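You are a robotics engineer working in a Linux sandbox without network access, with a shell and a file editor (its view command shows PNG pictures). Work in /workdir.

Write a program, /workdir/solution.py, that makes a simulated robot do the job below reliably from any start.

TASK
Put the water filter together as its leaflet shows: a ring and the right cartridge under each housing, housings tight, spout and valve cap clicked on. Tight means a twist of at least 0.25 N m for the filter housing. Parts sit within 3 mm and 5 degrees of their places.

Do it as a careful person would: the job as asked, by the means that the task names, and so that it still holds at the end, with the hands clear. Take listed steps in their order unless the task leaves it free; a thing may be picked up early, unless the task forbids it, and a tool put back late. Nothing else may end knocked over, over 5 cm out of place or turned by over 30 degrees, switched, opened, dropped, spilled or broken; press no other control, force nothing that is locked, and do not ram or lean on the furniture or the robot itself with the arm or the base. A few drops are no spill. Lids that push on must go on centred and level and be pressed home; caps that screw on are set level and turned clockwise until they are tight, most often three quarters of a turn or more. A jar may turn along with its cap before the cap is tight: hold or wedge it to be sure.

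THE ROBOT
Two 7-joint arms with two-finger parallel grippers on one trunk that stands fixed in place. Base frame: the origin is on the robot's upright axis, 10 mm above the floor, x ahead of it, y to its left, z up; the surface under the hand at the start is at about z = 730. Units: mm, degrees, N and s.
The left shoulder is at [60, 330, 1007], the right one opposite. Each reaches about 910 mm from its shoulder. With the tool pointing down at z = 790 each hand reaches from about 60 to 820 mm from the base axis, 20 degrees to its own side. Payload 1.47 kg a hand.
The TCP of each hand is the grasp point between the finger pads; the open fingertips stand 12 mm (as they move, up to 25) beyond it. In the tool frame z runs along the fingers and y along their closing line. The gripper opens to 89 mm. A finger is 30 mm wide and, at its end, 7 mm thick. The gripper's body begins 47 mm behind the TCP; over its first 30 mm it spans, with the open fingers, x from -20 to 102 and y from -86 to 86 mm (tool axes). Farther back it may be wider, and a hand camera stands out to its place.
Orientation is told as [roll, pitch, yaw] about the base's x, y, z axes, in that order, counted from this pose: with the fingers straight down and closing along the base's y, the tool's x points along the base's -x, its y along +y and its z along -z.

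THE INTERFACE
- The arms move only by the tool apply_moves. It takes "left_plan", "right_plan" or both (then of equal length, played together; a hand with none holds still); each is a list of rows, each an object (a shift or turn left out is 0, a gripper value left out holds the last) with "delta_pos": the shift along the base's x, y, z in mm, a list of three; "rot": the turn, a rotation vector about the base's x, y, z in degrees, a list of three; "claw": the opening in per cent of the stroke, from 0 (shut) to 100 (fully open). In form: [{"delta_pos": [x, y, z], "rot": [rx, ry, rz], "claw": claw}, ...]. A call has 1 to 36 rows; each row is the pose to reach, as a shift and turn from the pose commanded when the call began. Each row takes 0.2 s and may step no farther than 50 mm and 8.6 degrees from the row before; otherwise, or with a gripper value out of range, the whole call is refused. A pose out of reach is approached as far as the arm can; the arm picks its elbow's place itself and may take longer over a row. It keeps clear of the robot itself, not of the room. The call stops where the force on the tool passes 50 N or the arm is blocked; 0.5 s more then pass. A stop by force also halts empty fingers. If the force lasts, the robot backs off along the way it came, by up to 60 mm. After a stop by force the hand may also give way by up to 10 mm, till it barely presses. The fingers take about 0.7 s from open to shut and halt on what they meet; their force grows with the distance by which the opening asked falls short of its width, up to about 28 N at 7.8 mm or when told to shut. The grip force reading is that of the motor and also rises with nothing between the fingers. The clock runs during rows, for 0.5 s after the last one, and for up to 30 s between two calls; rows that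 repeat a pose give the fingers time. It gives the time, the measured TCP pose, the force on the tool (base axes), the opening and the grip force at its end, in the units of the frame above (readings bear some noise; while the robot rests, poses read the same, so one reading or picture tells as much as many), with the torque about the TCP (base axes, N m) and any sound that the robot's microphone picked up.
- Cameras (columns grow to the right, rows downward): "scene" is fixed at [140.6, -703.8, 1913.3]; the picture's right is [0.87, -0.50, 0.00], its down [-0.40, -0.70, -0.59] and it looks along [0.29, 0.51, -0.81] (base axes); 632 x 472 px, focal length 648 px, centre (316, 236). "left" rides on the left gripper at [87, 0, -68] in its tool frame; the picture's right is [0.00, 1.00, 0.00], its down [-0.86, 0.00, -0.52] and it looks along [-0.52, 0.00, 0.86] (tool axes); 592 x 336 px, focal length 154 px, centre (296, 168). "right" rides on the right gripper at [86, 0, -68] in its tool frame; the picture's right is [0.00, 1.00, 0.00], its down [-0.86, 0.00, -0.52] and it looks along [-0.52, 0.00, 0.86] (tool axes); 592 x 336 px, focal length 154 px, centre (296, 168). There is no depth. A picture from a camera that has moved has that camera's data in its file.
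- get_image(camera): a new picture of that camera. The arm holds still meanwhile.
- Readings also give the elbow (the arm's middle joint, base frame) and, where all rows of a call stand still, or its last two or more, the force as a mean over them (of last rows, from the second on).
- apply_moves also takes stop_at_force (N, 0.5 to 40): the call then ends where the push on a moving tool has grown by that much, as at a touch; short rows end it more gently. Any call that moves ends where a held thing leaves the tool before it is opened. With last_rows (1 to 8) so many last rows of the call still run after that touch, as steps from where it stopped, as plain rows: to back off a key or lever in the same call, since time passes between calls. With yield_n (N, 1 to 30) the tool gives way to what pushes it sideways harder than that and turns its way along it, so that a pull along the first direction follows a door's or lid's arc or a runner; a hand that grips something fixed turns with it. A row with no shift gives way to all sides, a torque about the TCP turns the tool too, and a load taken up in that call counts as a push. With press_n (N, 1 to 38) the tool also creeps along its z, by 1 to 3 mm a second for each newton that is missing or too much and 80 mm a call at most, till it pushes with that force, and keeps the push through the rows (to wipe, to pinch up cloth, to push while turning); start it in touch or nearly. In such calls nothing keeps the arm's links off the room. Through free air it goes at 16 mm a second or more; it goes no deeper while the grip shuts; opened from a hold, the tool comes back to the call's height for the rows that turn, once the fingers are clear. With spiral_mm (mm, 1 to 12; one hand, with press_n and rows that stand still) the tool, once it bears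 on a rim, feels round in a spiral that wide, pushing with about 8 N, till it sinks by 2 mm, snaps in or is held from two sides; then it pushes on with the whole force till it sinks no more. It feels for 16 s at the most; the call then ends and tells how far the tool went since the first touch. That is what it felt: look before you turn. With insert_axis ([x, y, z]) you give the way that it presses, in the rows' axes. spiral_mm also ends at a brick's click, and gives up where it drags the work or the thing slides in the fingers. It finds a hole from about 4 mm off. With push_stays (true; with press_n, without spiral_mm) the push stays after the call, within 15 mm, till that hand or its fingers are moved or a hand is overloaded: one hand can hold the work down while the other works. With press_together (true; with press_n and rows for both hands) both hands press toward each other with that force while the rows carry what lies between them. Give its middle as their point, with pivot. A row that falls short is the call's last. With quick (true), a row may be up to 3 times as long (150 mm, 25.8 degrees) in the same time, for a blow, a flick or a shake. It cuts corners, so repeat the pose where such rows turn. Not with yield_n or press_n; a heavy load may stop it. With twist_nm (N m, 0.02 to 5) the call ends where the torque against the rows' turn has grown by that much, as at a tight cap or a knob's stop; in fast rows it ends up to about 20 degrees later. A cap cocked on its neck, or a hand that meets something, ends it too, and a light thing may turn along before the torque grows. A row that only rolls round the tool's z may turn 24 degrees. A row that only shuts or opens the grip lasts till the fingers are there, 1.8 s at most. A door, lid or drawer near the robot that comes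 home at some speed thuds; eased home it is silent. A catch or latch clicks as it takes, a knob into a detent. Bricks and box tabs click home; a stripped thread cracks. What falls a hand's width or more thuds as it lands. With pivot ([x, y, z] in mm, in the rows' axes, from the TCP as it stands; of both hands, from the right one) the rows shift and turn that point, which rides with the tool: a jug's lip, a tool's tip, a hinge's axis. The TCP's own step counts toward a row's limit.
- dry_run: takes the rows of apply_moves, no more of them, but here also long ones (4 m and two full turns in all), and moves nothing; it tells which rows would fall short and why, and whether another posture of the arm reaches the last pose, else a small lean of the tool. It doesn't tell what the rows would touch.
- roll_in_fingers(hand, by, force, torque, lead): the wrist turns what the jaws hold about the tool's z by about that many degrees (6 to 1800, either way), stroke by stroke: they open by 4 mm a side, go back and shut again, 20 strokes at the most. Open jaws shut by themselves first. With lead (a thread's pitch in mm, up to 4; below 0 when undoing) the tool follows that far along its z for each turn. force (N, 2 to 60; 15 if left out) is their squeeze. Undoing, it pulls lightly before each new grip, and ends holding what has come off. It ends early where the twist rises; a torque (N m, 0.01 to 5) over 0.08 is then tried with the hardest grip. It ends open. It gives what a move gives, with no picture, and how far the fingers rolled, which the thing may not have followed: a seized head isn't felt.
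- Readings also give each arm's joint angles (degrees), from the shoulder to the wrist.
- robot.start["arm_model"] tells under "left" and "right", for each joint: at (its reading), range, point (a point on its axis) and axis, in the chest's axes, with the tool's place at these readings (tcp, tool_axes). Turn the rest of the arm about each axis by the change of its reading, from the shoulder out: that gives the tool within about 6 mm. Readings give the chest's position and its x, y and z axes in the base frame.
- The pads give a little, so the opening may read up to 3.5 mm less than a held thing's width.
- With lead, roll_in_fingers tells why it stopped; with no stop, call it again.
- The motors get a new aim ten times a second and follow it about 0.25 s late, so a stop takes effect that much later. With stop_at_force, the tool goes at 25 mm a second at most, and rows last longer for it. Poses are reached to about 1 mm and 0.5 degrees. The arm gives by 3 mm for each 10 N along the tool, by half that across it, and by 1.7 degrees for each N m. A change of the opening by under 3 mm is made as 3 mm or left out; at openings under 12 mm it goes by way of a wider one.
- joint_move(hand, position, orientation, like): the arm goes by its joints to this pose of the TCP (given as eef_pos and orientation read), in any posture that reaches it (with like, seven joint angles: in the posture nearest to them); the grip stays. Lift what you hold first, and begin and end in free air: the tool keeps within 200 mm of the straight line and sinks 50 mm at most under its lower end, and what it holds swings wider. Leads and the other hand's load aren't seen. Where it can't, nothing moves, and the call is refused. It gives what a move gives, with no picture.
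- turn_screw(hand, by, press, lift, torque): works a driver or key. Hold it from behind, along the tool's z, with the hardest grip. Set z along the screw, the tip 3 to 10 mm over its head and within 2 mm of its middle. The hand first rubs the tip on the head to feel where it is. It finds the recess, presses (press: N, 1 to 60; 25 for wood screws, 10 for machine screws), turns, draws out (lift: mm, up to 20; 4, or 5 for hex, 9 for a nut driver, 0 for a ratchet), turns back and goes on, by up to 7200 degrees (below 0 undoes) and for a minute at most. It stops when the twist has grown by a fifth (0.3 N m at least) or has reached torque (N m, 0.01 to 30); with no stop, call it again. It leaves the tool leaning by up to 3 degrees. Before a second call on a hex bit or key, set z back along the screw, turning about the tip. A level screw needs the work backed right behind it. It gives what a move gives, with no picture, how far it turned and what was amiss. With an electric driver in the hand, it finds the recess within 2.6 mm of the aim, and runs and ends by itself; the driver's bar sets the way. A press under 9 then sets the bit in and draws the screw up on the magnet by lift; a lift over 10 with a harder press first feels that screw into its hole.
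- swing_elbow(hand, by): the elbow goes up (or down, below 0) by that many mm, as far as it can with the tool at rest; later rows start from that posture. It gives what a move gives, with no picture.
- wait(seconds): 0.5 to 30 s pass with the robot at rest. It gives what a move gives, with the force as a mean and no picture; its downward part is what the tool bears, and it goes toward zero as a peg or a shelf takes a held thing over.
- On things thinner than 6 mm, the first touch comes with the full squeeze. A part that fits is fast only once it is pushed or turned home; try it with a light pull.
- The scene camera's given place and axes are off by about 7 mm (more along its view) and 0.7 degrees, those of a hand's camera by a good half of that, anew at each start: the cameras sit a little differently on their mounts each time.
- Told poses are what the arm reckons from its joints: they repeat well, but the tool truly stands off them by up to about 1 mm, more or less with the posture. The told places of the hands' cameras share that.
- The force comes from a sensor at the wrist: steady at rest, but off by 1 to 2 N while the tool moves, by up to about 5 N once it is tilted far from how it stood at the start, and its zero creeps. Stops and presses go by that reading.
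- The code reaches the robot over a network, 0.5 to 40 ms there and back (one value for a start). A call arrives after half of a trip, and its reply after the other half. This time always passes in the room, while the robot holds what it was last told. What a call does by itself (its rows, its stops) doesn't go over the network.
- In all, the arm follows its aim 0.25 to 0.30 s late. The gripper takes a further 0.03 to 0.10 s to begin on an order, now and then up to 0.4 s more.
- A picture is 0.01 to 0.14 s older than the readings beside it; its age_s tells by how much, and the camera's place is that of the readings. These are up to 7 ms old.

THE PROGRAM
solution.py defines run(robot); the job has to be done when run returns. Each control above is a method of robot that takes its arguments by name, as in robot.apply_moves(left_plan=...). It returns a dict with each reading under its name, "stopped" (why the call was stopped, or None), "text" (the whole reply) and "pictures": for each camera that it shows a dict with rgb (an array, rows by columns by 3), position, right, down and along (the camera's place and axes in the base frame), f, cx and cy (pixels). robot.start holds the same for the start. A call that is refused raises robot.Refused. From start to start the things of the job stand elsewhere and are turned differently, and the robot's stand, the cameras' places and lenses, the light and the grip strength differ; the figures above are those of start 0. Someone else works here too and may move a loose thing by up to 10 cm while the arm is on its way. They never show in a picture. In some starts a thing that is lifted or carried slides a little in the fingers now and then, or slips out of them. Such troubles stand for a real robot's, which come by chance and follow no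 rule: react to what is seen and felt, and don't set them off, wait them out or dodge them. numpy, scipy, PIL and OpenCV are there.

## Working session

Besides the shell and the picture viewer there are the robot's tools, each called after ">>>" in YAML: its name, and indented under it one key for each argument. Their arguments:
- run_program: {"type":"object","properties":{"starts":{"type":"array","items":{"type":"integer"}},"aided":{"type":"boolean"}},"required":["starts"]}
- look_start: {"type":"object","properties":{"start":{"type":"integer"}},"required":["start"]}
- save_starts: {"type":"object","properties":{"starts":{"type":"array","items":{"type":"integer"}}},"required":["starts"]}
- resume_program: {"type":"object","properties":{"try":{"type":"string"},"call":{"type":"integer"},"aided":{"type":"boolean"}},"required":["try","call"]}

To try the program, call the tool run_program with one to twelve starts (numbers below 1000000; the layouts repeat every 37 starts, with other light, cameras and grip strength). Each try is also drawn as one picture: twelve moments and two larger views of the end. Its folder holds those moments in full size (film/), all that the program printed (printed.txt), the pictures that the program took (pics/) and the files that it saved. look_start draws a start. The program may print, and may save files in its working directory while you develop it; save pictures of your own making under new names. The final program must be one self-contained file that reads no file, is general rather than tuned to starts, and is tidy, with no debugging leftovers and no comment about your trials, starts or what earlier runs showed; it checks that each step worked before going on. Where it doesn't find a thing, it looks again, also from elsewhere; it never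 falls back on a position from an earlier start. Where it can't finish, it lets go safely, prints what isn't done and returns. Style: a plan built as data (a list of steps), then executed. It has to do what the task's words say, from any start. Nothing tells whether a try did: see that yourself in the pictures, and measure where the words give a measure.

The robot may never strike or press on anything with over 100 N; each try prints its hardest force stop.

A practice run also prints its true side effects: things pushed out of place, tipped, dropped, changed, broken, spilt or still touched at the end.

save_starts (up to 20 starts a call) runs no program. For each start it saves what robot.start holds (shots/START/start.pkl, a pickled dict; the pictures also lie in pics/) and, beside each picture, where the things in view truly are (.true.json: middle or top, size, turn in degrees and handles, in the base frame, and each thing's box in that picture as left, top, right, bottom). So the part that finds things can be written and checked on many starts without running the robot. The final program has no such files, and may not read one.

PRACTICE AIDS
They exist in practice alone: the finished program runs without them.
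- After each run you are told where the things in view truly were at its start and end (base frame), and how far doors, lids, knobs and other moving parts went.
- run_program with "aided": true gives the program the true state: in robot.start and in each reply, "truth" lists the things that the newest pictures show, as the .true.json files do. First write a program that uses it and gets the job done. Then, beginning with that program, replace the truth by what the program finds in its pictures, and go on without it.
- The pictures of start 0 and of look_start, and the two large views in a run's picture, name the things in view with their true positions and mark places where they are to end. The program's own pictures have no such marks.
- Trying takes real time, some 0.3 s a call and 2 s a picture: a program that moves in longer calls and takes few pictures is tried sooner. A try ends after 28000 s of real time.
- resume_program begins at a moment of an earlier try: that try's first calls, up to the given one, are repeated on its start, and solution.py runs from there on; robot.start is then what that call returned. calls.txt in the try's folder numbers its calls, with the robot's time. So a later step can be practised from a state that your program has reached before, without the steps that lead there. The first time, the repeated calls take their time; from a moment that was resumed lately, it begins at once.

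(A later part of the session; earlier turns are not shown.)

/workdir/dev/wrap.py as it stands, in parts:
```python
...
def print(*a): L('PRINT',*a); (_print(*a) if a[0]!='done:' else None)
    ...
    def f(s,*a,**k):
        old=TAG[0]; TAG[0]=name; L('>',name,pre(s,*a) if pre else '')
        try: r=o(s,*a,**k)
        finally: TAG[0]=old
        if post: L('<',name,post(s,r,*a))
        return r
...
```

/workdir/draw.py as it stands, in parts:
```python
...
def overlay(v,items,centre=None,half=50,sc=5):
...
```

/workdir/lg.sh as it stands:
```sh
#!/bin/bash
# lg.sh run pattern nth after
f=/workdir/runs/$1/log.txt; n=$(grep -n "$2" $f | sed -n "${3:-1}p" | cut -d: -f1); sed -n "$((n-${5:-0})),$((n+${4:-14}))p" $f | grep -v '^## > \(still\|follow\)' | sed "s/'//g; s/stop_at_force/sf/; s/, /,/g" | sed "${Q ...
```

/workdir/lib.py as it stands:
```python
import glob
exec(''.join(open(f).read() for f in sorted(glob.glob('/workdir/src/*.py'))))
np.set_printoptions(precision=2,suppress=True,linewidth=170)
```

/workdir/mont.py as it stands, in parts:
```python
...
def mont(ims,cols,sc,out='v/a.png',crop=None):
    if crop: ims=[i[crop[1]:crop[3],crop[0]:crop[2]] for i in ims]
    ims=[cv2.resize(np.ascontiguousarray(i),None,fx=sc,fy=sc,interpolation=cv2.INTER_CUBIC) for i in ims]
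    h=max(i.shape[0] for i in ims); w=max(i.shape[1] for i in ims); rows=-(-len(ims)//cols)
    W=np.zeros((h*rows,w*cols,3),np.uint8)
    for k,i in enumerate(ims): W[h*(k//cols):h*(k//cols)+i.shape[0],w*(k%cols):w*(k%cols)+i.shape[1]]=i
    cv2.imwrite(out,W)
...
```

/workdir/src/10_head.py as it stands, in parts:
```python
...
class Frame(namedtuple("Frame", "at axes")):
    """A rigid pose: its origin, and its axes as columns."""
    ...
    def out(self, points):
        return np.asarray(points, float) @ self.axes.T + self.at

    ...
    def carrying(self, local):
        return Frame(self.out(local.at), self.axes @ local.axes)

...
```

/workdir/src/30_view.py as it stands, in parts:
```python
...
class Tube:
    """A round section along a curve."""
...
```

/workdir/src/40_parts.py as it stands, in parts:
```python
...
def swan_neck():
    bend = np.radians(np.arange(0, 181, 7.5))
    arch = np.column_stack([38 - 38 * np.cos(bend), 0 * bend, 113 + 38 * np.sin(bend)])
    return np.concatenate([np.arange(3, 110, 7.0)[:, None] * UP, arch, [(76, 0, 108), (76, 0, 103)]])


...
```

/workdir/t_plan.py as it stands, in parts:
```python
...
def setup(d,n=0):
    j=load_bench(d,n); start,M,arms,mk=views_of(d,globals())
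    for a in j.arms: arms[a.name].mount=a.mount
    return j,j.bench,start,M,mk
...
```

>>> run_program:
  starts: [11,12,13,14,15,16,19,20]
  aided: true

```text
start 11: the program ran to its end; ended at 566 s after 234 calls; force stops 5, the hardest at 70 N; side effects: none; picture: runs/014_start11/film.png
truly, at the start (base frame, mm): filter base middle [591.0, 98.0, 767.0], turned 134.0 degrees; cotton cartridge middle [606.0, 334.0, 793.0], turned 53.0 degrees; carbon cartridge middle [680.0, 363.0, 793.0], turned -82.0 degrees; ceramic cartridge middle [502.0, 339.0, 793.0], turned -82.0 degrees; sealing ring middle [558.0, -210.0, 757.0], turned -77.0 degrees; sealing ring middle [645.0, -189.0, 757.0], turned -77.0 degrees; sealing ring middle [733.0, -168.0, 757.0], turned -77.0 degrees; filter housing middle [460.0, 424.0, 774.0], turned -167.0 degrees; filter housing middle [579.0, 435.0, 795.0], turned -82.0 degrees; filter housing middle [668.0, 448.0, 795.0], turned -82.0 degrees; swan-neck spout middle [716.0, -259.0, 825.0], turned -167.0 degrees; valve cap middle [531.0, -307.0, 757.0], turned -94.0 degrees; seal board middle [654.0, -228.0, 753.0], turned -77.0 degrees; cartridge board middle [585.0, 396.0, 743.0], turned -82.0 degrees
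truly, at the end (base frame, mm): filter base middle [590.0, 100.0, 767.0], turned 133.0 degrees; cotton cartridge middle [671.0, 13.0, 817.0], turned -23.0 degrees; carbon cartridge middle [614.0, 75.0, 817.0], turned -83.0 degrees; ceramic cartridge middle [555.0, 137.0, 817.0], turned -97.0 degrees; sealing ring middle [613.0, 76.0, 773.0], turned -67.0 degrees; sealing ring middle [671.0, 13.0, 773.0], turned -93.0 degrees; sealing ring middle [555.0, 138.0, 773.0], turned -49.0 degrees; filter housing middle [555.0, 137.0, 829.0], turned 120.0 degrees; filter housing middle [613.0, 75.0, 823.0], turned -133.0 degrees; filter housing middle [671.0, 13.0, 823.0], turned -136.0 degrees; swan-neck spout middle [716.0, -259.0, 825.0], turned -166.0 degrees; valve cap middle [531.0, -307.0, 757.0], turned -94.0 degrees
housing 3 screwed tight: the right arm was stopped on its way
housing 3 screwed tight: the right arm was stopped on its way
housing 3 screwed tight: the right arm was stopped on its way
housing 3 screwed tight: the right arm was stopped on its way
housing 3 screwed tight: the right arm was stopped on its way
housing 3 screwed tight: apply_moves was refused: row 1 steps farther than a row can; nothing moved
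housing 3 screwed tight: apply_moves was refused: row 1 steps farther than a row can; nothing moved
housing 3 screwed tight: apply_moves was refused: row 1 steps farther than a row can; nothing moved
housing 3 screwed tight: apply_moves was refused: row 1 steps farther than a row can; nothing moved
housing 3 screwed tight: apply_moves was refused: row 1 steps farther than a row can; nothing moved
housing 3 screwed tight: apply_moves was refused: row 1 steps farther than a row can; nothing moved
housing 3 screwed tight: apply_moves was refused: row 1 steps farther than a row can; nothing moved
housing 3 screwed tight: apply_moves was refused: row 1 steps farther than a row can; nothing moved
stopped: apply_moves was refused: row 1 steps farther than a row can; nothing moved
not done: housing 3 screwed tight; valve cap clicked on; spout clicked on

start 12: the program ran to its end; ended at 1245 s after 558 calls; force stops 0; side effects: none; picture: runs/014_start12/film.png
truly, at the start (base frame, mm): filter base middle [588.0, -115.0, 760.0], turned 72.0 degrees; cotton cartridge middle [627.0, 101.0, 786.0], turned -4.0 degrees; carbon cartridge middle [736.0, 121.0, 786.0], turned -91.0 degrees; ceramic cartridge middle [524.0, 134.0, 786.0], turned 168.0 degrees; sealing ring middle [546.0, -380.0, 750.0], turned -91.0 degrees; sealing ring middle [636.0, -382.0, 750.0], turned -91.0 degrees; sealing ring middle [726.0, -384.0, 750.0], turned -91.0 degrees; filter housing middle [558.0, 210.0, 788.0], turned -91.0 degrees; filter housing middle [648.0, 208.0, 788.0], turned -91.0 degrees; filter housing middle [738.0, 206.0, 788.0], turned -91.0 degrees; swan-neck spout middle [687.0, -468.0, 818.0], turned 179.0 degrees; valve cap middle [466.0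, -381.0, 742.0], turned 179.0 degrees; cartridge board middle [647.0, 168.0, 736.0], turned -91.0 degrees; seal board middle [635.0, -422.0, 746.0], turned -91.0 degrees
truly, at the end (base frame, mm): filter base middle [587.0, -115.0, 760.0], turned 71.0 degrees; cotton cartridge middle [548.0, -228.0, 810.0], turned -66.0 degrees; carbon cartridge middle [576.0, -147.0, 810.0], turned -92.0 degrees; ceramic cartridge middle [604.0, -67.0, 810.0], turned 106.0 degrees; sealing ring middle [605.0, -67.0, 766.0], turned -52.0 degrees; sealing ring middle [548.0, -227.0, 766.0], turned -75.0 degrees; sealing ring middle [576.0, -147.0, 766.0], turned -62.0 degrees; filter housing middle [576.0, -147.0, 816.0], turned -68.0 degrees; filter housing middle [604.0, -67.0, 816.0], turned -142.0 degrees; filter housing middle [548.0, -227.0, 816.0], turned -99.0 degrees; swan-neck spout middle [724.0, -48.0, 740.0], turned 177.0 degrees; valve cap middle [656.0, 3.0, 777.0], turned -166.0 degrees; seal board middle [634.0, -421.0, 746.0], turned -91.0 degrees
ring on collar 1: the sealing ring has slipped out
spout clicked on: the spout has not clicked
spout clicked on: the spout has moved
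spout clicked on: the fingers met something over the spout
spout clicked on: the spout has slipped out
spout clicked on: the left arm was stopped on its way
spout clicked on: the fingers met something over the spout
spout clicked on: no spout can be taken
spout clicked on: no spout can be taken
not done: spout clicked on

start 13: the program ran to its end; ended at 645 s after 270 calls; force stops 0; side effects: none; picture: runs/014_start13/film.png
truly, at the start (base frame, mm): filter base middle [558.0, -12.0, 776.0], turned -152.0 degrees; cotton cartridge middle [490.0, 293.0, 802.0], turned -77.0 degrees; carbon cartridge middle [590.0, 291.0, 802.0], turned -67.0 degrees; ceramic cartridge middle [385.0, 274.0, 802.0], turned 54.0 degrees; sealing ring middle [557.0, -232.0, 766.0], turned -84.0 degrees; sealing ring middle [646.0, -222.0, 766.0], turned -84.0 degrees; sealing ring middle [736.0, -212.0, 766.0], turned -84.0 degrees; filter housing middle [340.0, 341.0, 782.0], turned -143.0 degrees; filter housing middle [472.0, 376.0, 804.0], turned -77.0 degrees; filter housing middle [559.0, 396.0, 804.0], turned -77.0 degrees; swan-neck spout middle [708.0, -301.0, 834.0], turned -174.0 degrees; valve cap middle [540.0, -344.0, 766.0], turned 58.0 degrees; cartridge board middle [480.0, 337.0, 752.0], turned -77.0 degrees
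truly, at the end (base frame, mm): filter base middle [556.0, -8.0, 776.0], turned -153.0 degrees; cotton cartridge middle [662.0, 44.0, 826.0], turned -109.0 degrees; carbon cartridge middle [586.0, 7.0, 826.0], turned -101.0 degrees; ceramic cartridge middle [510.0, -31.0, 826.0], turned 38.0 degrees; sealing ring middle [661.0, 45.0, 782.0], turned 49.0 degrees; sealing ring middle [510.0, -31.0, 782.0], turned -50.0 degrees; sealing ring middle [586.0, 7.0, 782.0], turned -65.0 degrees; filter housing middle [510.0, -31.0, 832.0], turned -130.0 degrees; filter housing middle [586.0, 7.0, 832.0], turned -102.0 degrees; filter housing middle [662.0, 45.0, 832.0], turned -174.0 degrees; swan-neck spout middle [415.0, -108.0, 859.0], turned -153.0 degrees; valve cap middle [424.0, -45.0, 793.0], turned 103.0 degrees; cartridge board middle [480.0, 337.0, 752.0], turned -77.0 degrees; peg middle [512.0, 662.0, 789.0], turned -76.0 degrees; thumb nut middle [534.0, 611.0, 764.0], turned -76.0 degrees; peg middle [573.0, 676.0, 789.0], turned -76.0 degrees

start 14: the program ran to its end; ended at 751 s after 310 calls; force stops 0; side effects: none; picture: runs/014_start14/film.png
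truly, at the start (base frame, mm): filter base middle [500.0, -118.0, 776.0], turned 173.0 degrees; cotton cartridge middle [582.0, 80.0, 802.0], turned 81.0 degrees; carbon cartridge middle [646.0, 82.0, 802.0], turned -95.0 degrees; ceramic cartridge middle [373.0, 101.0, 794.0], turned 15.0 degrees; sealing ring middle [417.0, -433.0, 766.0], turned -104.0 degrees; sealing ring middle [505.0, -454.0, 766.0], turned -104.0 degrees; sealing ring middle [592.0, -476.0, 766.0], turned -104.0 degrees; filter housing middle [437.0, 186.0, 782.0], turned 174.0 degrees; filter housing middle [564.0, 175.0, 804.0], turned -95.0 degrees; filter housing middle [654.0, 167.0, 804.0], turned -95.0 degrees; swan-neck spout middle [535.0, -549.0, 833.0], turned 166.0 degrees; valve cap middle [366.0, -517.0, 765.0], turned 6.0 degrees; seal board middle [495.0, -493.0, 762.0], turned -104.0 degrees; cartridge board middle [561.0, 135.0, 752.0], turned -95.0 degrees; filter leaflet middle [790.0, -210.0, 880.0], turned -96.0 degrees
truly, at the end (base frame, mm): filter base middle [499.0, -118.0, 776.0], turned 173.0 degrees; cotton cartridge middle [617.0, -132.0, 826.0], turned 65.0 degrees; carbon cartridge middle [533.0, -122.0, 826.0], turned -81.0 degrees; ceramic cartridge middle [449.0, -112.0, 826.0], turned -15.0 degrees; sealing ring middle [449.0, -112.0, 782.0], turned -57.0 degrees; filter housing middle [448.0, -112.0, 832.0], turned 130.0 degrees; filter housing middle [617.0, -132.0, 832.0], turned -132.0 degrees; filter housing middle [533.0, -122.0, 832.0], turned -97.0 degrees; swan-neck spout middle [327.0, -125.0, 858.0], turned 176.0 degrees; valve cap middle [369.0, -76.0, 792.0], turned 96.0 degrees; seal board middle [495.0, -493.0, 762.0], turned -104.0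 degrees; peg middle [672.0, 417.0, 789.0], turned -96.0 degrees; thumb nut middle [676.0, 363.0, 763.0], turned -96.0 degrees; peg middle [734.0, 411.0, 789.0], turned -96.0 degrees
ring on collar 3: the sealing ring has moved

start 15: the program ran to its end; ended at 635 s after 269 calls; force stops 0; side effects: none; picture: runs/014_start15/film.png
truly, at the start (base frame, mm): filter base middle [527.0, 8.0, 759.0], turned -46.0 degrees; cotton cartridge middle [551.0, 251.0, 785.0], turned 61.0 degrees; carbon cartridge middle [616.0, 202.0, 785.0], turned 154.0 degrees; ceramic cartridge middle [421.0, 241.0, 785.0], turned 39.0 degrees; sealing ring middle [456.0, -304.0, 749.0], turned -101.0 degrees; sealing ring middle [545.0, -321.0, 749.0], turned -101.0 degrees; sealing ring middle [633.0, -338.0, 749.0], turned -101.0 degrees; filter housing middle [465.0, 328.0, 787.0], turned -99.0 degrees; filter housing middle [554.0, 315.0, 787.0], turned -99.0 degrees; filter housing middle [643.0, 302.0, 787.0], turned -99.0 degrees; swan-neck spout middle [580.0, -415.0, 817.0], turned 169.0 degrees; valve cap middle [421.0, -413.0, 749.0], turned 107.0 degrees; cartridge board middle [548.0, 275.0, 735.0], turned -99.0 degrees; seal board middle [537.0, -360.0, 745.0], turned -101.0 degrees
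truly, at the end (base frame, mm): filter base middle [526.0, 12.0, 759.0], turned -46.0 degrees; cotton cartridge middle [444.0, 98.0, 809.0], turned 90.0 degrees; carbon cartridge middle [503.0, 36.0, 809.0], turned 138.0 degrees; ceramic cartridge middle [561.0, -25.0, 809.0], turned 69.0 degrees; sealing ring middle [561.0, -25.0, 765.0], turned -115.0 degrees; sealing ring middle [503.0, 37.0, 765.0], turned -69.0 degrees; sealing ring middle [444.0, 98.0, 765.0], turned -13.0 degrees; filter housing middle [444.0, 98.0, 815.0], turned -136.0 degrees; filter housing middle [503.0, 37.0, 815.0], turned -136.0 degrees; filter housing middle [561.0, -25.0, 815.0], turned -151.0 degrees; swan-neck spout middle [662.0, -93.0, 842.0], turned -46.0 degrees; valve cap middle [600.0, -103.0, 776.0], turned 106.0 degrees; seal board middle [537.0, -361.0, 745.0], turned -101.0 degrees; cartridge board middle [548.0, 276.0, 735.0], turned -99.0 degrees; peg middle [684.0, 565.0, 772.0], turned -96.0 degrees; thumb nut middle [689.0, 510.0, 747.0], turned -96.0 degrees
spout clicked on: the spout has moved

start 16: the program ran to its end; ended at 1111 s after 435 calls; force stops 0; side effects: none; picture: runs/014_start16/film.png
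truly, at the start (base frame, mm): filter base middle [566.0, -58.0, 761.0], turned 95.0 degrees; cotton cartridge middle [543.0, 177.0, 787.0], turned -39.0 degrees; carbon cartridge middle [638.0, 180.0, 787.0], turned -2.0 degrees; ceramic cartridge middle [377.0, 181.0, 779.0], turned 28.0 degrees; sealing ring middle [434.0, -324.0, 751.0], turned -95.0 degrees; sealing ring middle [524.0, -332.0, 751.0], turned -95.0 degrees; sealing ring middle [613.0, -340.0, 751.0], turned -95.0 degrees; filter housing middle [471.0, 283.0, 789.0], turned -93.0 degrees; filter housing middle [561.0, 278.0, 789.0], turned -93.0 degrees; filter housing middle [651.0, 273.0, 789.0], turned -93.0 degrees; swan-neck spout middle [569.0, -421.0, 818.0], turned 175.0 degrees; valve cap middle [391.0, -447.0, 750.0], turned 153.0 degrees; cartridge board middle [559.0, 238.0, 737.0], turned -93.0 degrees; seal board middle [520.0, -372.0, 747.0], turned -95.0 degrees; thumb nut middle [687.0, 488.0, 748.0], turned -93.0 degrees; peg middle [679.0, 542.0, 774.0], turned -93.0 degrees
truly, at the end (base frame, mm): filter base middle [564.0, -56.0, 761.0], turned 95.0 degrees; cotton cartridge middle [574.0, -175.0, 811.0], turned -39.0 degrees; carbon cartridge middle [567.0, -91.0, 811.0], turned -3.0 degrees; ceramic cartridge middle [560.0, -6.0, 811.0], turned 27.0 degrees; sealing ring middle [560.0, -5.0, 767.0], turned -7.0 degrees; filter housing middle [574.0, -175.0, 817.0], turned 142.0 degrees; filter housing middle [560.0, -6.0, 817.0], turned -101.0 degrees; filter housing middle [567.0, -90.0, 817.0], turned -146.0 degrees; swan-neck spout middle [530.0, 115.0, 773.0], turned 144.0 degrees; valve cap middle [579.0, 79.0, 777.0], turned -147.0 degrees; seal board middle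 [520.0, -372.0, 747.0], turned -95.0 degrees; cartridge board middle [558.0, 238.0, 737.0], turned -93.0 degrees; peg middle [679.0, 542.0, 774.0], turned -93.0 degrees
ring on collar 1: the sealing ring has slipped out
spout clicked on: the spout has not clicked
spout clicked on: the spout is not where it was
spout clicked on: the spout is not where it was
spout clicked on: the spout is not where it was
spout clicked on: the spout is not where it was
spout clicked on: the spout has moved
spout clicked on: no spout can be taken
spout clicked on: the spout is not where it was
spout clicked on: no spout can be taken
not done: spout clicked on

start 19: the program ran to its end; ended at 691 s after 309 calls; force stops 0; side effects: none; picture: runs/014_start19/film.png
truly, at the start (base frame, mm): filter base middle [444.0, -142.0, 767.0], turned -120.0 degrees; cotton cartridge middle [480.0, 139.0, 793.0], turned 14.0 degrees; carbon cartridge middle [600.0, 113.0, 793.0], turned -93.0 degrees; ceramic cartridge middle [381.0, 142.0, 793.0], turned -19.0 degrees; sealing ring middle [400.0, -417.0, 757.0], turned -89.0 degrees; sealing ring middle [490.0, -414.0, 757.0], turned -89.0 degrees; sealing ring middle [580.0, -412.0, 757.0], turned -89.0 degrees; filter housing middle [424.0, 207.0, 795.0], turned -93.0 degrees; filter housing middle [514.0, 203.0, 795.0], turned -93.0 degrees; filter housing middle [604.0, 198.0, 795.0], turned -93.0 degrees; swan-neck spout middle [545.0, -498.0, 824.0], turned -179.0 degrees; valve cap middle [310.0, -464.0, 748.0], turned -172.0 degrees; cartridge board middle [512.0, 163.0, 743.0], turned -93.0 degrees; seal board middle [491.0, -454.0, 753.0], turned -89.0 degrees; thumb nut middle [640.0, 412.0, 754.0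], turned -93.0 degrees; slotted hanger middle [751.0, 325.0, 763.0], turned -3.0 degrees
truly, at the end (base frame, mm): filter base middle [438.0, -140.0, 767.0], turned -122.0 degrees; cotton cartridge middle [501.0, -39.0, 817.0], turned -47.0 degrees; carbon cartridge middle [456.0, -111.0, 817.0], turned -50.0 degrees; ceramic cartridge middle [412.0, -184.0, 817.0], turned -63.0 degrees; sealing ring middle [412.0, -183.0, 773.0], turned -61.0 degrees; sealing ring middle [500.0, -40.0, 773.0], turned 17.0 degrees; sealing ring middle [456.0, -111.0, 773.0], turned -41.0 degrees; filter housing middle [501.0, -39.0, 823.0], turned -116.0 degrees; filter housing middle [456.0, -111.0, 823.0], turned -72.0 degrees; filter housing middle [412.0, -184.0, 823.0], turned -155.0 degrees; swan-neck spout middle [371.0, -298.0, 849.0], turned -122.0 degrees; valve cap middle [346.0, -241.0, 783.0], turned -82.0 degrees; seal board middle [533.0, -445.0, 753.0], turned -88.0 degrees; peg middle [633.0, 467.0, 780.0], turned -93.0 degrees; thumb nut middle [640.0, 412.0, 754.0], turned -93.0 degrees; peg middle [696.0, 463.0, 780.0], turned -93.0 degrees
spout clicked on: the right arm was stopped on its way
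spout clicked on: the right arm was stopped on its way
spout clicked on: the spout is not where it was

start 20: the program ran to its end; ended at 692 s after 277 calls; force stops 0; side effects: none; picture: runs/014_start20/film.png
truly, at the start (base frame, mm): filter base middle [614.0, -103.0, 760.0], turned 41.0 degrees; cotton cartridge middle [700.0, 138.0, 786.0], turned 83.0 degrees; carbon cartridge middle [797.0, 138.0, 786.0], turned -97.0 degrees; ceramic cartridge middle [530.0, 197.0, 778.0], turned 5.0 degrees; sealing ring middle [505.0, -333.0, 750.0], turned -102.0 degrees; sealing ring middle [593.0, -351.0, 750.0], turned -102.0 degrees; sealing ring middle [681.0, -369.0, 750.0], turned -102.0 degrees; filter housing middle [628.0, 244.0, 788.0], turned -97.0 degrees; filter housing middle [718.0, 233.0, 788.0], turned -97.0 degrees; filter housing middle [807.0, 222.0, 788.0], turned -97.0 degrees; swan-neck spout middle [627.0, -445.0, 817.0], turned 168.0 degrees; valve cap middle [448.0, -393.0, 749.0], turned -13.0 degrees; seal board middle [585.0, -391.0, 746.0], turned -102.0 degrees; cartridge board middle [713.0, 194.0, 736.0], turned -97.0 degrees
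truly, at the end (base frame, mm): filter base middle [611.0, -102.0, 760.0], turned 41.0 degrees; cotton cartridge middle [522.0, -179.0, 810.0], turned 82.0 degrees; carbon cartridge middle [586.0, -125.0, 810.0], turned 143.0 degrees; ceramic cartridge middle [651.0, -69.0, 810.0], turned -70.0 degrees; sealing ring middle [651.0, -69.0, 766.0], turned -8.0 degrees; sealing ring middle [521.0, -179.0, 766.0], turned -73.0 degrees; filter housing middle [586.0, -124.0, 816.0], turned -119.0 degrees; filter housing middle [521.0, -180.0, 816.0], turned -131.0 degrees; filter housing middle [650.0, -69.0, 816.0], turned -84.0 degrees; swan-neck spout middle [724.0, 28.0, 842.0], turned 41.0 degrees; valve cap middle [730.0, -35.0, 776.0], turned -29.0 degrees; seal board middle [585.0, -389.0, 746.0], turned -102.0 degrees
```

```bash
cd /workdir && W=260 ./lg.sh 014_start11 'stopped on its way' 1 12 22
```

```text
164 t358 l 1 {sf: 4.0} -> [614.9,74.9,942.9] [-0.4,-0.3,150.0] F[0.2,-0.5,-0.8] Tz-0.01 g52.8/27.7 
## > sink 
165 t363 l 19 {sf: 4.0} -> [614.7,74.9,855.0] [0.2,-0.4,150.0] F[0.5,-0.4,0.2] Tz0.0 g52.8/27.6 ["STOP 19 (left hand): force
## < sink (np.True_,foot 41.8)
## < insert foot 41.8
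166 t364 l 1  -> [614.7,74.9,854.9] [0.2,-0.4,150.0] F[0.4,-0.5,-0.1] Tz-0.01 g62.0/0.0 
167 t365 l 6  -> [614.4,75.2,912.7] [-0.1,-0.2,150.0] F[-0.1,-0.8,-0.4] Tz-0.02 g62.0/0.0 
## > screw 
168 t367 l 4  -> [614.0,75.2,921.7] [-0.1,-0.2,150.0] F[0.3,-0.7,0.2] Tz-0.01 g66.0/0.0 
169 pic left #37
## < follow_base (([590.8,100.2,766.8]),133.5,share 1.02,[([590.0,100.0,767.0],133.0)])
170 t368 l 2  -> [614.4,74.9,908.1] [0.0,0.3,150.0] F[0.3,-0.3,-0.3] Tz-0.02 g66.0/0.0 
171 t370 l 11 {sf: 5.0} -> [614.0,76.0,862.4] [-0.1,-0.2,150.0] F[-0.1,-0.2,0.0] Tz0.0 g66.0/0.1 
172 t429 roll_ l 0 {by: 1080,force: 40,torque: 0.42,lead: 3} -> [613.6,75.1,858.0] [0.1,-0.2,138.3] F[0.2,-0.5,0.3] Tz-0.01 g66.0/0.1 [fingers rolled: 713.0,strokes: 7,stopped: the twist at the wrist rose to the torque asked for]
173 t431 l 6  -> [613.5,75.0,917.9] [0.1,-0.2,138.3] F[-0.2,0.0,-0.4] Tz-0.01 g66.0/0.1 
174 t432 l 3  -> [613.5,75.1,927.8] [0.1,-0.2,138.3] F[0.0,-0.2,-0.3] Tz-0.01 g66.0/0.0 
## PRINT done: housing 2 screwed tight
## > pick housing [462.2 425.8 773.1] ease 5.9 right lean 42/-52 roll -62/48 goal [480.   70.  738.8]
175 t441 l 19  -> [370.0,440.2,1036.4] [-0.4,25.0,179.6] F[0.2,0.0,-1.7] Tz-0.01 g88.8/0.1 
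176 t442 joint l 0  -> [370.3,440.3,1036.6] [-0.2,24.8,179.7] F[0.2,0.2,-2.2] Tz-0.02 g88.8/0.1 
177 t448 r 34  -> [446.5,364.0,1042.0] [-0.9,42.1,-147.7] F[-0.2,1.1,0.1] Tz-0.19 g66.8/0.1 [stops so far: 1,the hardest at 70 N,STOP 28 (right hand): the force on the tool passed its limit at 70 N (the readings are from after the stop) (hand on the other arm)
## PRINT housing 3 screwed tight: the right arm was stopped on its way
## > recover 
178 t450 r 6  -> [423.2,348.7,1071.0] [-0.5,42.0,-147.7] F[-0.5,2.5,-0.2] Tz-0.27 g66.8/0.2 [stops so far: 1,the hardest at 70 N]
## > pick housing [462.2 425.8 773.1] ease 6.5 right lean 42/-52 roll -62/48 goal [480.   70.  738.8]
179 t456 r 11  -> [434.6,383.7,1081.4] [-1.6,45.1,-142.5] F[-0.3,2.6,-1.8] Tz-0.27 g66.8/0.1 [stops so far: 2,the hardest at 70 N,STOP 4 (left hand): the force on the tool passed its limit at 65 N (the readings are from after the stop) (hand on the other arm);
## PRINT housing 3 screwed tight: the right arm was stopped on its way
## > recover 
180 t458 r 6  -> [411.3,364.9,1109.3] [-0.4,44.5,-143.3] F[-0.8,2.8,-0.2] Tz-0.31 g66.8/0.2 [stops so far: 2,the hardest at 70 N]
## > pick housing [462.2 425.8 773.1] ease 6.5 right lean 42/-52 roll -62/48 goal [480.   70.  738.8]
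181 t466 r 12  -> [435.0,391.5,1014.8] [-9.0,42.4,-151.1] F[-1.0,3.0,-0.2] Tz-0.28 g66.8/0.5 [stops so far: 3,the hardest at 70 N,STOP 8 (left hand): the force on the tool passed its limit at 53 N (the readings are from after the stop) (hand on the other arm);
## PRINT housing 3 screwed tight: the right arm was stopped on its way
## > recover 
182 t467 r 6  -> [418.7,370.3,1046.4] [-8.0,43.4,-151.2] F[1.3,3.2,1.4] Tz-0.38 g66.5/0.0 [stops so far: 3,the hardest at 70 N]
```

```bash
cd /workdir && W=175 ./lg.sh 014_start12 'has not clicked' 1 3 62
```

```text
300 t732 r 1 {sf: 4.0} -> [605.0,15.6,906.5] [-0.4,-1.6,73.0] F[-0.9,-0.3,-1.0] Tz0.01 g10.1/28.1 
## > sink 
301 t733 r 9 {sf: 4.0} -> [604.8,15.7,900.5] [0.3,-1.8,73.0] F[-1.0,-0.3,-0.9] Tz0.01 g10.1/28.0 ["STOP 5 (right hand): force
302 t734 r 2  -> [604.9,15.8,900.4] [0.3,-1.7,73.0] F[-1.6,-0.7,2.5] Tz0.01 g10.1/27.8 
303 t735 r 2  -> [605.0,15.6,900.5] [0.3,-1.8,73.0] F[-2.3,-0.5,4.8] Tz0.01 g10.1/28.1 
304 t736 r 2  -> [605.1,15.9,900.4] [0.3,-1.7,73.0] F[-2.5,-1.3,6.5] Tz0.01 g10.1/27.7 
305 t737 r 2  -> [604.6,15.4,900.5] [0.1,-2.0,73.0] F[-0.6,0.2,2.3] Tz0.01 g10.1/27.8 
306 t738 r 2  -> [604.8,15.6,900.5] [0.2,-1.9,73.0] F[-0.9,-0.1,1.8] Tz0.02 g10.1/27.6 
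307 t739 r 2  -> [604.7,15.6,900.5] [0.2,-1.8,73.0] F[-0.8,-0.1,0.0] Tz0.02 g10.1/27.9 
## < sink (np.False_,foot 49.7)
308 t746 r 2 {press_n: 8,spiral_mm: 6,insert_axis: [0,0,-1]} -> [606.5,11.9,880.5] [0.9,-1.0,72.8] F[-0.9,-0.1,-0.7] Tz0.02 g10.1/27.9 [the right tool went since the first tou
## > sink 
309 t747 r 3 {sf: 4.0} -> [606.4,12.6,883.7] [-0.4,-0.9,72.8] F[-1.0,-0.7,-1.0] Tz0.02 g10.1/27.9 
## < sink (np.True_,foot 32.9)
## < insert foot 32.9
## > push_home 
310 t748 r 2  -> [606.2,11.8,880.9] [-0.4,-0.9,72.8] F[-1.0,-0.5,-0.9] Tz0.02 g10.1/27.8 
311 t749 r 2  -> [606.3,12.0,880.4] [-0.4,-0.9,72.8] F[-1.3,-0.7,2.3] Tz0.02 g10.1/28.1 
312 t750 r 2  -> [606.5,12.1,880.4] [-0.4,-0.8,72.8] F[-2.4,-1.7,5.7] Tz0.02 g10.1/27.8 
313 t751 r 2  -> [606.6,12.0,880.4] [-0.3,-0.9,72.8] F[-3.3,-1.7,8.2] Tz0.02 g10.1/28.0 
314 t752 r 2  -> [606.5,11.9,880.4] [-0.4,-1.0,72.8] F[-3.5,-2.0,11.6] Tz0.02 g10.1/27.8 
315 t753 r 2  -> [606.5,12.0,880.4] [-0.5,-0.9,72.8] F[-4.4,-2.8,15.5] Tz0.02 g10.1/28.0 
316 t754 r 2  -> [606.3,12.1,880.4] [-0.6,-1.0,72.8] F[-4.2,-3.0,17.7] Tz0.02 g10.1/27.7 
317 t755 r 2  -> [606.6,11.8,880.4] [-0.4,-1.2,72.8] F[-4.7,-2.6,20.9] Tz0.02 g10.1/27.6 
318 t756 r 2  -> [606.4,12.1,880.3] [-0.6,-1.4,72.8] F[-4.5,-2.6,23.0] Tz0.01 g10.1/27.7 
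319 t757 r 2  -> [606.3,12.6,880.1] [-0.7,-1.6,72.8] F[-4.0,-1.9,24.9] Tz0.01 g10.1/27.7 
320 t758 r 2  -> [606.8,13.6,879.4] [-0.9,-1.9,72.8] F[-3.9,-1.1,27.6] Tz0.01 g10.1/27.9 
321 t759 r 2  -> [606.7,14.5,879.1] [-1.0,-2.1,72.9] F[-3.4,-0.6,29.1] Tz0.01 g10.1/27.8 
322 t760 r 2  -> [606.7,15.1,878.2] [-1.2,-2.4,72.9] F[-2.8,0.5,29.9] Tz0.01 g10.1/27.3 
323 t761 r 2  -> [606.9,15.6,877.1] [-1.3,-2.5,72.9] F[-2.5,1.1,30.7] Tz0.01 g10.1/28.0 
324 t762 r 2  -> [606.4,14.4,870.9] [-1.4,-2.3,72.8] F[-1.5,0.3,28.1] Tz0.02 g10.1/27.8 
325 t763 r 2  -> [606.7,14.5,870.9] [-1.3,-2.2,72.8] F[-2.5,-0.5,30.7] Tz0.01 g10.1/28.1 
326 t764 r 2  -> [606.3,15.1,869.2] [-1.5,-2.4,72.9] F[-1.9,0.1,31.2] Tz0.01 g10.1/28.2 
327 t765 r 2  -> [606.3,14.2,863.2] [-1.4,-2.1,72.8] F[-1.7,-1.0,28.0] Tz0.01 g10.1/27.8 
328 t766 r 2  -> [606.4,14.3,863.1] [-1.5,-2.1,72.8] F[-2.3,-1.4,30.9] Tz0.01 g10.1/27.5 
329 t767 r 2  -> [606.6,14.7,861.9] [-1.4,-2.2,72.8] F[-2.9,-1.1,32.6] Tz0.01 g10.1/27.6 
330 t768 r 2  -> [606.4,14.8,861.9] [-1.6,-2.3,72.8] F[-2.8,-1.1,34.4] Tz0.0 g10.1/27.9 
331 t769 r 2  -> [606.5,14.9,861.6] [-1.6,-2.2,72.8] F[-3.9,-2.0,38.0] Tz0.0 g10.1/28.0 
332 t770 r 2  -> [606.3,14.7,861.6] [-1.7,-2.4,72.8] F[-3.1,-1.1,38.7] Tz0.01 g10.1/27.9 
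333 t771 r 2  -> [606.0,14.3,861.7] [-1.9,-2.8,72.9] F[1.3,2.0,27.4] Tz0.02 g10.1/27.6 
334 t772 r 2  -> [605.9,14.2,861.7] [-1.8,-2.9,72.9] F[4.5,3.9,16.6] Tz0.04 g10.1/28.3 
335 t772 r 2  -> [603.4,12.5,860.8] [-1.1,-1.8,72.8] F[1.7,1.2,8.7] Tz0.04 g10.1/27.8 
336 t774 r 2  -> [602.8,11.9,860.8] [-0.6,-1.4,72.8] F[0.6,0.9,4.7] Tz0.03 g10.1/27.9 
337 t774 r 2  -> [601.7,11.5,860.6] [-0.4,-1.1,72.8] F[0.1,0.2,2.1] Tz0.03 g10.1/27.3 
338 t776 r 2  -> [601.9,11.1,860.6] [-0.1,-1.1,72.8] F[-0.7,1.0,1.9] Tz0.01 g10.1/28.1 
339 t777 r 2  -> [601.3,11.4,862.1] [-0.2,-0.9,72.8] F[-1.0,-0.5,-1.1] Tz0.01 g10.1/28.0 
340 t779 r 1  -> [601.7,10.3,860.9] [-0.1,-0.9,72.8] F[-0.9,-0.4,-0.7] Tz0.01 g18.4/0.0 
341 t781 r 9  -> [601.1,9.5,963.4] [-0.2,-0.9,72.8] F[-1.2,-0.3,-0.8] Tz0.01 g18.7/0.0 
## > click 
## > touch_top 
342 t787 r 26  -> [620.9,55.7,975.5] [0.1,11.7,-129.0] F[-1.0,-0.2,-0.9] Tz-0.01 g39.6/0.0 
343 pic right #53
## < follow_base (([ 586.4,-118.2, 759.9]),70.9,share 0.82,[([587.0,-115.0,760.0],71.0)])
344 t788 r 2  -> [622.1,55.7,966.1] [-0.2,12.1,-129.1] F[-0.9,-0.2,-1.0] Tz0.0 g0.0/22.8 
345 t792 r 13 {sf: 4.0} -> [621.7,56.3,942.4] [0.2,12.4,-129.0] F[-0.9,-0.3,-0.8] Tz0.0 g0.0/22.5 
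## < touch_top -4.92156409783604
## > push_home 
346 t792 r 2  -> [621.9,55.4,939.8] [0.2,12.4,-129.0] F[-1.1,-0.4,-0.8] Tz0.0 g0.0/22.2 
347 t794 r 2  -> [621.7,55.4,936.9] [0.2,12.4,-129.0] F[-0.9,-0.1,-0.9] Tz-0.01 g0.0/22.7 
348 t794 r 2  -> [621.6,55.4,934.4] [0.1,12.4,-129.0] F[-1.1,-0.2,-0.9] Tz0.0 g0.0/23.0 
349 t796 r 5  -> [621.8,55.9,964.6] [0.1,12.4,-129.0] F[-1.1,-0.3,-1.1] Tz-0.01 g0.0/22.8 
## PRINT spout clicked on: the spout has not clicked
## > recover 
350 t798 r 6  -> [616.5,49.4,1003.8] [0.5,12.1,-129.1] F[-1.0,-0.5,-1.1] Tz0.0 g0.0/22.4 
## > pick spout [606.   17.6 842.9] ease 15.8 right lean 0/0 roll 38/38 goal [606.   17.6 766.9]
```

```bash
cd /workdir && W=250 ./lg.sh 014_start12 'pick spout' 1 42 0 | grep -v "r 2  ->"; grep "^308 " runs/014_start12/log.txt | cut -c150-500; echo; W=250 ./lg.sh 014_start16 'pick spout' 1 62 0| grep -v "r 2  ->"
```

```text
## > pick spout [ 721.9 -468.8  817.9] ease 13.4 right lean 0/-1 roll 12/-141 goal [606.6  20.2 766.9]
252 t654 r 21  -> [721.1,-469.2,936.8] [0.1,-0.2,-179.3] F[-1.1,-0.3,-0.4] Tz0.02 g49.1/0.0 
253 pic right #50
## < still_there (np.True_,0.70,ERR [-2.7 -0.3 -1.3] tilt 1.8/1)
255 t658 r 15 {sf: 4.0} -> [719.9,-467.9,855.8] [0.0,0.3,-179.3] F[-0.9,-0.3,-0.5] Tz0.02 g24.5/0.2 
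256 t660 r 1  -> [719.8,-467.8,856.3] [0.1,0.2,-179.3] F[-0.7,-0.5,0.0] Tz0.02 g10.1/27.4 
257 t662 r 7 {sf: 7.0} -> [719.6,-467.6,884.3] [0.0,0.3,-179.3] F[-1.0,-0.4,-0.8] Tz0.02 g10.1/27.7 
## < pick (([  2.6,  0. ,116.4]),([ -1.6, -0. ,-57.3]))
## > insert 
258 t668 r 26  -> [606.2,19.1,936.4] [-0.2,-1.6,72.7] F[-1.0,-0.5,-0.7] Tz0.02 g10.1/28.0 
## > sight_load None
259 pic right #51
## < sight_load (([  2.6,  0. ,116.4]),([ -1.6, -0. ,-57.3]),,ERR [1.4 2.7 0.9] tilt 0.2/1)
## < follow_base (([ 587.4,-115.4, 759.9]),70.8,share 0.96,[([587.0,-115.0,760.0],71.0)])
260 t670 r 7 {sf: 4.0} -> [606.7,20.0,907.4] [-0.2,-1.6,72.7] F[-1.0,-0.4,-0.8] Tz0.02 g10.1/27.3 
261 t671 r 1 {sf: 4.0} -> [606.6,20.0,902.8] [0.3,-1.4,72.7] F[-1.1,-0.4,-0.7] Tz0.02 g10.1/27.7 
## > sink 
262 t672 r 9 {sf: 4.0} -> [606.7,20.8,900.6] [-0.2,-1.6,72.7] F[-1.2,-0.5,-0.7] Tz0.01 g10.1/27.8 ["STOP 4 (right hand): force
## < sink (np.False_,foot 52.3)
## > gauge [  2.6   0.  116.4]
267 t677 r 4  -> [606.5,20.0,920.5] [-0.2,-1.6,72.7] F[-1.4,-0.6,-0.9] Tz0.01 g10.1/27.6 
269 t680 r 11 {sf: 3.0} -> [617.8,16.9,900.8] [-0.3,-1.6,72.8] F[-1.0,-0.5,-0.2] Tz0.02 g10.1/28.0 ["STOP 9 (right hand): force
270 t682 r 3  -> [617.7,16.5,912.9] [-0.3,-1.6,72.8] F[-1.1,-0.4,-0.9] Tz0.02 g10.1/27.9 
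## < gauge [  2.6   0.  118.9]
271 t683 r 4 {sf: 4.0} -> [606.8,20.0,909.6] [0.4,-1.9,72.7] F[-1.2,-0.5,-0.7] Tz0.02 g10.1/28.2 
272 t684 r 1 {sf: 4.0} -> [606.4,20.1,906.3] [-0.3,-1.6,72.8] F[-1.2,-0.2,-1.0] Tz0.01 g10.1/28.3 
## > sink 
273 t685 r 9 {sf: 4.0} -> [606.6,20.1,900.7] [0.2,-1.4,72.7] F[-1.2,-0.5,-0.2] Tz0.02 g10.1/28.1 ["STOP 5 (right hand): force
## < sink (np.False_,foot 49.9)
278 t706 r 2 {press_n: 8,spiral_mm: 6,insert_axis: [0,0,-1]} -> [604.1,26.3,900.4] [0.4,-1.1,72.4] F[-2.7,-1.7,6.9] Tz0.02 g10.1/27.8 [the right tool went since the first touch: [-2.4,6.3,-0.5]]
.1/27.9 q[19, 40, 18, 76, -12, 66, 145] ['the right tool went since the first touch: [1.7, -3.9, -20.0]', 'stopped in row 2 (right hand): it sank and bears again, or is held from two sides; the commanded pose is now the measured one']

## > pick spout [ 605.  -422.7  818.5] ease 15.0 right lean 0/-1 roll 5/-126 goal [527.1  75.6 767.5]
246 t639 r 21  -> [604.3,-422.4,937.6] [0.3,-0.1,175.7] F[0.1,0.2,0.5] Tz-0.02 g49.1/0.1 
247 pic right #50
## < still_there (np.True_,0.77,ERR [-0.6 -1.1 -0.3] tilt 1.3/1)
249 t643 r 15 {sf: 4.0} -> [603.1,-424.5,856.7] [0.0,-0.1,175.4] F[0.2,0.0,0.3] Tz-0.02 g24.3/0.1 
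250 t644 r 1  -> [603.1,-424.5,856.7] [0.0,0.0,175.4] F[0.3,0.0,0.3] Tz-0.02 g10.0/27.6 
251 t646 r 7 {sf: 7.0} -> [603.6,-424.0,884.3] [0.0,0.0,175.4] F[0.4,0.2,-0.6] Tz-0.02 g10.0/27.6 
## < pick (([  2.9,  0. ,116.2]),([ -1.3,  0. ,-57.3]))
## > insert 
252 t652 r 25  -> [527.1,75.9,936.4] [0.0,-1.3,93.7] F[0.5,0.2,-0.5] Tz-0.01 g10.0/28.6 
## > sight_load None
253 pic right #51
## < sight_load (([  2.9,  0. ,116.2]),([ -1.3,  0. ,-57.3]),,ERR [-0.9  3.5  3.2] tilt 0.0/4)
## < follow_base (([564.5,-55.9,760.5]),94.5,share 0.76,[([564.0,-56.0,761.0],95.0)])
254 t654 r 7 {sf: 4.0} -> [527.9,76.7,908.1] [0.0,-1.3,93.2] F[0.2,0.0,-0.4] Tz-0.01 g10.0/28.2 
255 t655 r 1 {sf: 4.0} -> [527.7,76.7,904.4] [0.0,-1.3,93.7] F[0.6,0.5,-0.1] Tz-0.01 g10.0/28.2 
## > sink 
256 t656 r 9 {sf: 4.0} -> [527.7,76.5,902.6] [0.0,-1.3,93.7] F[0.6,0.5,0.5] Tz-0.02 g10.0/27.7 ["STOP 3 (right hand): force
## < sink (np.False_,foot 53.9)
## > gauge [  2.9   0.  116.2]
261 t661 r 4  -> [527.3,76.2,923.0] [0.0,-1.3,93.7] F[0.5,0.0,-0.2] Tz-0.01 g10.0/27.8 
263 t664 r 11 {sf: 3.0} -> [539.0,77.5,902.6] [0.0,-1.2,93.5] F[0.1,0.4,0.6] Tz-0.02 g10.0/27.6 ["STOP 9 (right hand): force
264 t666 r 3  -> [539.0,77.3,914.5] [0.0,-1.2,93.5] F[0.4,0.0,-0.5] Tz-0.02 g10.0/28.0 
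## < gauge [  3.    0.  120.1]
265 t667 r 4 {sf: 4.0} -> [527.9,77.0,911.5] [0.0,-1.2,93.5] F[0.1,0.4,0.0] Tz-0.02 g10.0/27.8 
266 t668 r 1 {sf: 4.0} -> [527.8,76.2,907.4] [0.0,-1.2,93.5] F[0.1,0.4,-0.6] Tz-0.02 g10.0/27.6 
## > sink 
267 t669 r 9 {sf: 4.0} -> [527.8,76.2,902.4] [0.0,-1.2,93.5] F[0.8,0.5,0.7] Tz-0.02 g10.0/27.5 ["STOP 5 (right hand): force
## < sink (np.False_,foot 49.8)
272 t690 r 2 {press_n: 8,spiral_mm: 6,insert_axis: [0,0,-1]} -> [524.0,81.4,901.6] [0.1,-1.3,93.4] F[-0.5,-1.6,8.2] Tz-0.03 g10.0/27.9 [the right tool went since the first touch: [-4.2,4.8,-0.6]]
## > sink 
275 t693 r 7 {sf: 4.0} -> [523.5,80.7,901.8] [0.0,-1.6,93.5] F[0.7,0.1,0.3] Tz-0.01 g10.0/27.9 ["STOP 3 (right hand): force
## < sink (np.False_,foot 49.2)
280 t699 r 6  -> [527.6,76.7,940.4] [-0.1,-1.1,93.4] F[0.5,0.4,-0.1] Tz-0.02 g10.0/27.8 
## > sight_load None
281 pic right #52
## < sight_load (([  3. ,  0. ,120.1]),([ -1.3,  0. ,-57.3]),,ERR [0.8 4.2 1.2] tilt 0.2/7)
## < follow_base (([564.6,-55.7,760.5]),94.6,share 0.75,[([564.0,-56.0,761.0],95.0)])
282 t701 r 7 {sf: 4.0} -> [528.5,71.3,911.3] [0.4,-1.4,93.4] F[0.4,0.1,0.1] Tz-0.02 g10.0/27.8 
283 t702 r 1 {sf: 4.0} -> [528.3,72.0,908.5] [-0.4,-1.4,93.5] F[0.4,0.0,-0.3] Tz-0.01 g10.0/28.1 
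## > sink 
284 t704 r 9 {sf: 4.0} -> [528.0,71.6,885.2] [0.0,-0.9,93.5] F[1.2,-1.6,0.8] Tz-0.02 g10.0/28.1 
## < sink (np.True_,foot 32.6)
## < insert foot 32.6
```

```bash
cd /workdir && cat > t_x.py <<'E'
import sys; sys.argv=sys.argv[:1]
from t_plan import *; from draw import *; from mont import mont
ims=[]
for d in ('014_start12','014_start16','014_start13','014_start14','014_start15','014_start20'):
    j,b,start,M,mk=setup(d); n=0
    for m in M:
        if 'held' in m and 'spout' in m['held'][0] and n<2:
            v=mk(m); f=v.tool.carrying(Frame(*m['held'][1])); n+=1
            print(d,[(t['centre'],t['tilt']) for t in m['truth'] if 'spout' in t['name']])
            ims.append(overlay(v,[([Tube('chrome',9,swan_neck())],f)],f.out([0,0,45]),60,3))
mont(ims,4,1)
E
python t_x.py; W=230 ./lg.sh 014_start19 'pick spout' 1 24 0
```

```text
014_start12 [([617.0, 51.0, 897.0], 1)]
014_start12 [([615.0, 50.0, 897.0], 5)]
014_start16 [([525.0, 108.0, 895.0], 4)]
014_start16 [([524.0, 108.0, 897.0], 7)]
## > pick spout [ 581.8 -496.4  822.8] ease 15.7 right lean 0/-1 roll -60/47 goal [ 389.3 -268.2  771.8]
256 t608 r 17  -> [581.8,-496.2,941.0] [0.1,-0.1,102.0] F[0.3,0.4,0.4] Tz0.0 g48.3/0.1 
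257 pic right #47
## < still_there (False,0.19,ERR [26.9 49.6 -0.9] tilt 1.0/2)
## > find_again 
258 t610 r 7  -> [580.9,-498.0,891.1] [0.7,0.9,112.5] F[-5.9,-1.6,22.0] Tz-0.04 g84.0/0.1 
## PRINT spout clicked on: the right arm was stopped on its way
## > recover 
259 t612 r 6  -> [580.3,-493.8,917.1] [0.0,0.2,112.6] F[-0.1,0.5,0.4] Tz0.0 g88.5/0.0 
## > pick spout [ 579.6 -494.6  822.8] ease 15.7 right lean 0/-1 roll -60/47 goal [ 389.3 -268.2  771.8]
260 t614 r 5  -> [579.6,-493.3,942.4] [-0.1,0.0,102.4] F[0.1,0.8,0.1] Tz0.0 g48.3/0.0 
261 pic right #48
## < still_there (False,-0.01,ERR [ 1.9 41.6 -0.9] tilt 1.0/2)
## > find_again 
262 t616 r 7  -> [581.7,-498.4,892.3] [0.4,0.8,112.2] F[-6.0,-1.1,24.6] Tz0.01 g88.2/0.1 
## PRINT spout clicked on: the right arm was stopped on its way
## > recover 
263 t618 r 6  -> [579.1,-494.2,916.8] [-0.1,0.0,112.2] F[0.2,0.7,0.2] Tz0.0 g88.5/0.0 
## > pick spout [ 579.6 -494.6  822.8] ease 15.7 right lean 0/-1 roll -60/47 goal [ 389.3 -268.2  771.8]
264 t620 r 5  -> [579.6,-494.5,941.9] [0.0,-0.3,102.4] F[0.2,0.4,0.1] Tz0.01 g48.3/0.0 
265 pic right #49
## < still_there (False,-0.01,ERR [-18.1  35.6  -1.9] tilt 1.0/2)
```

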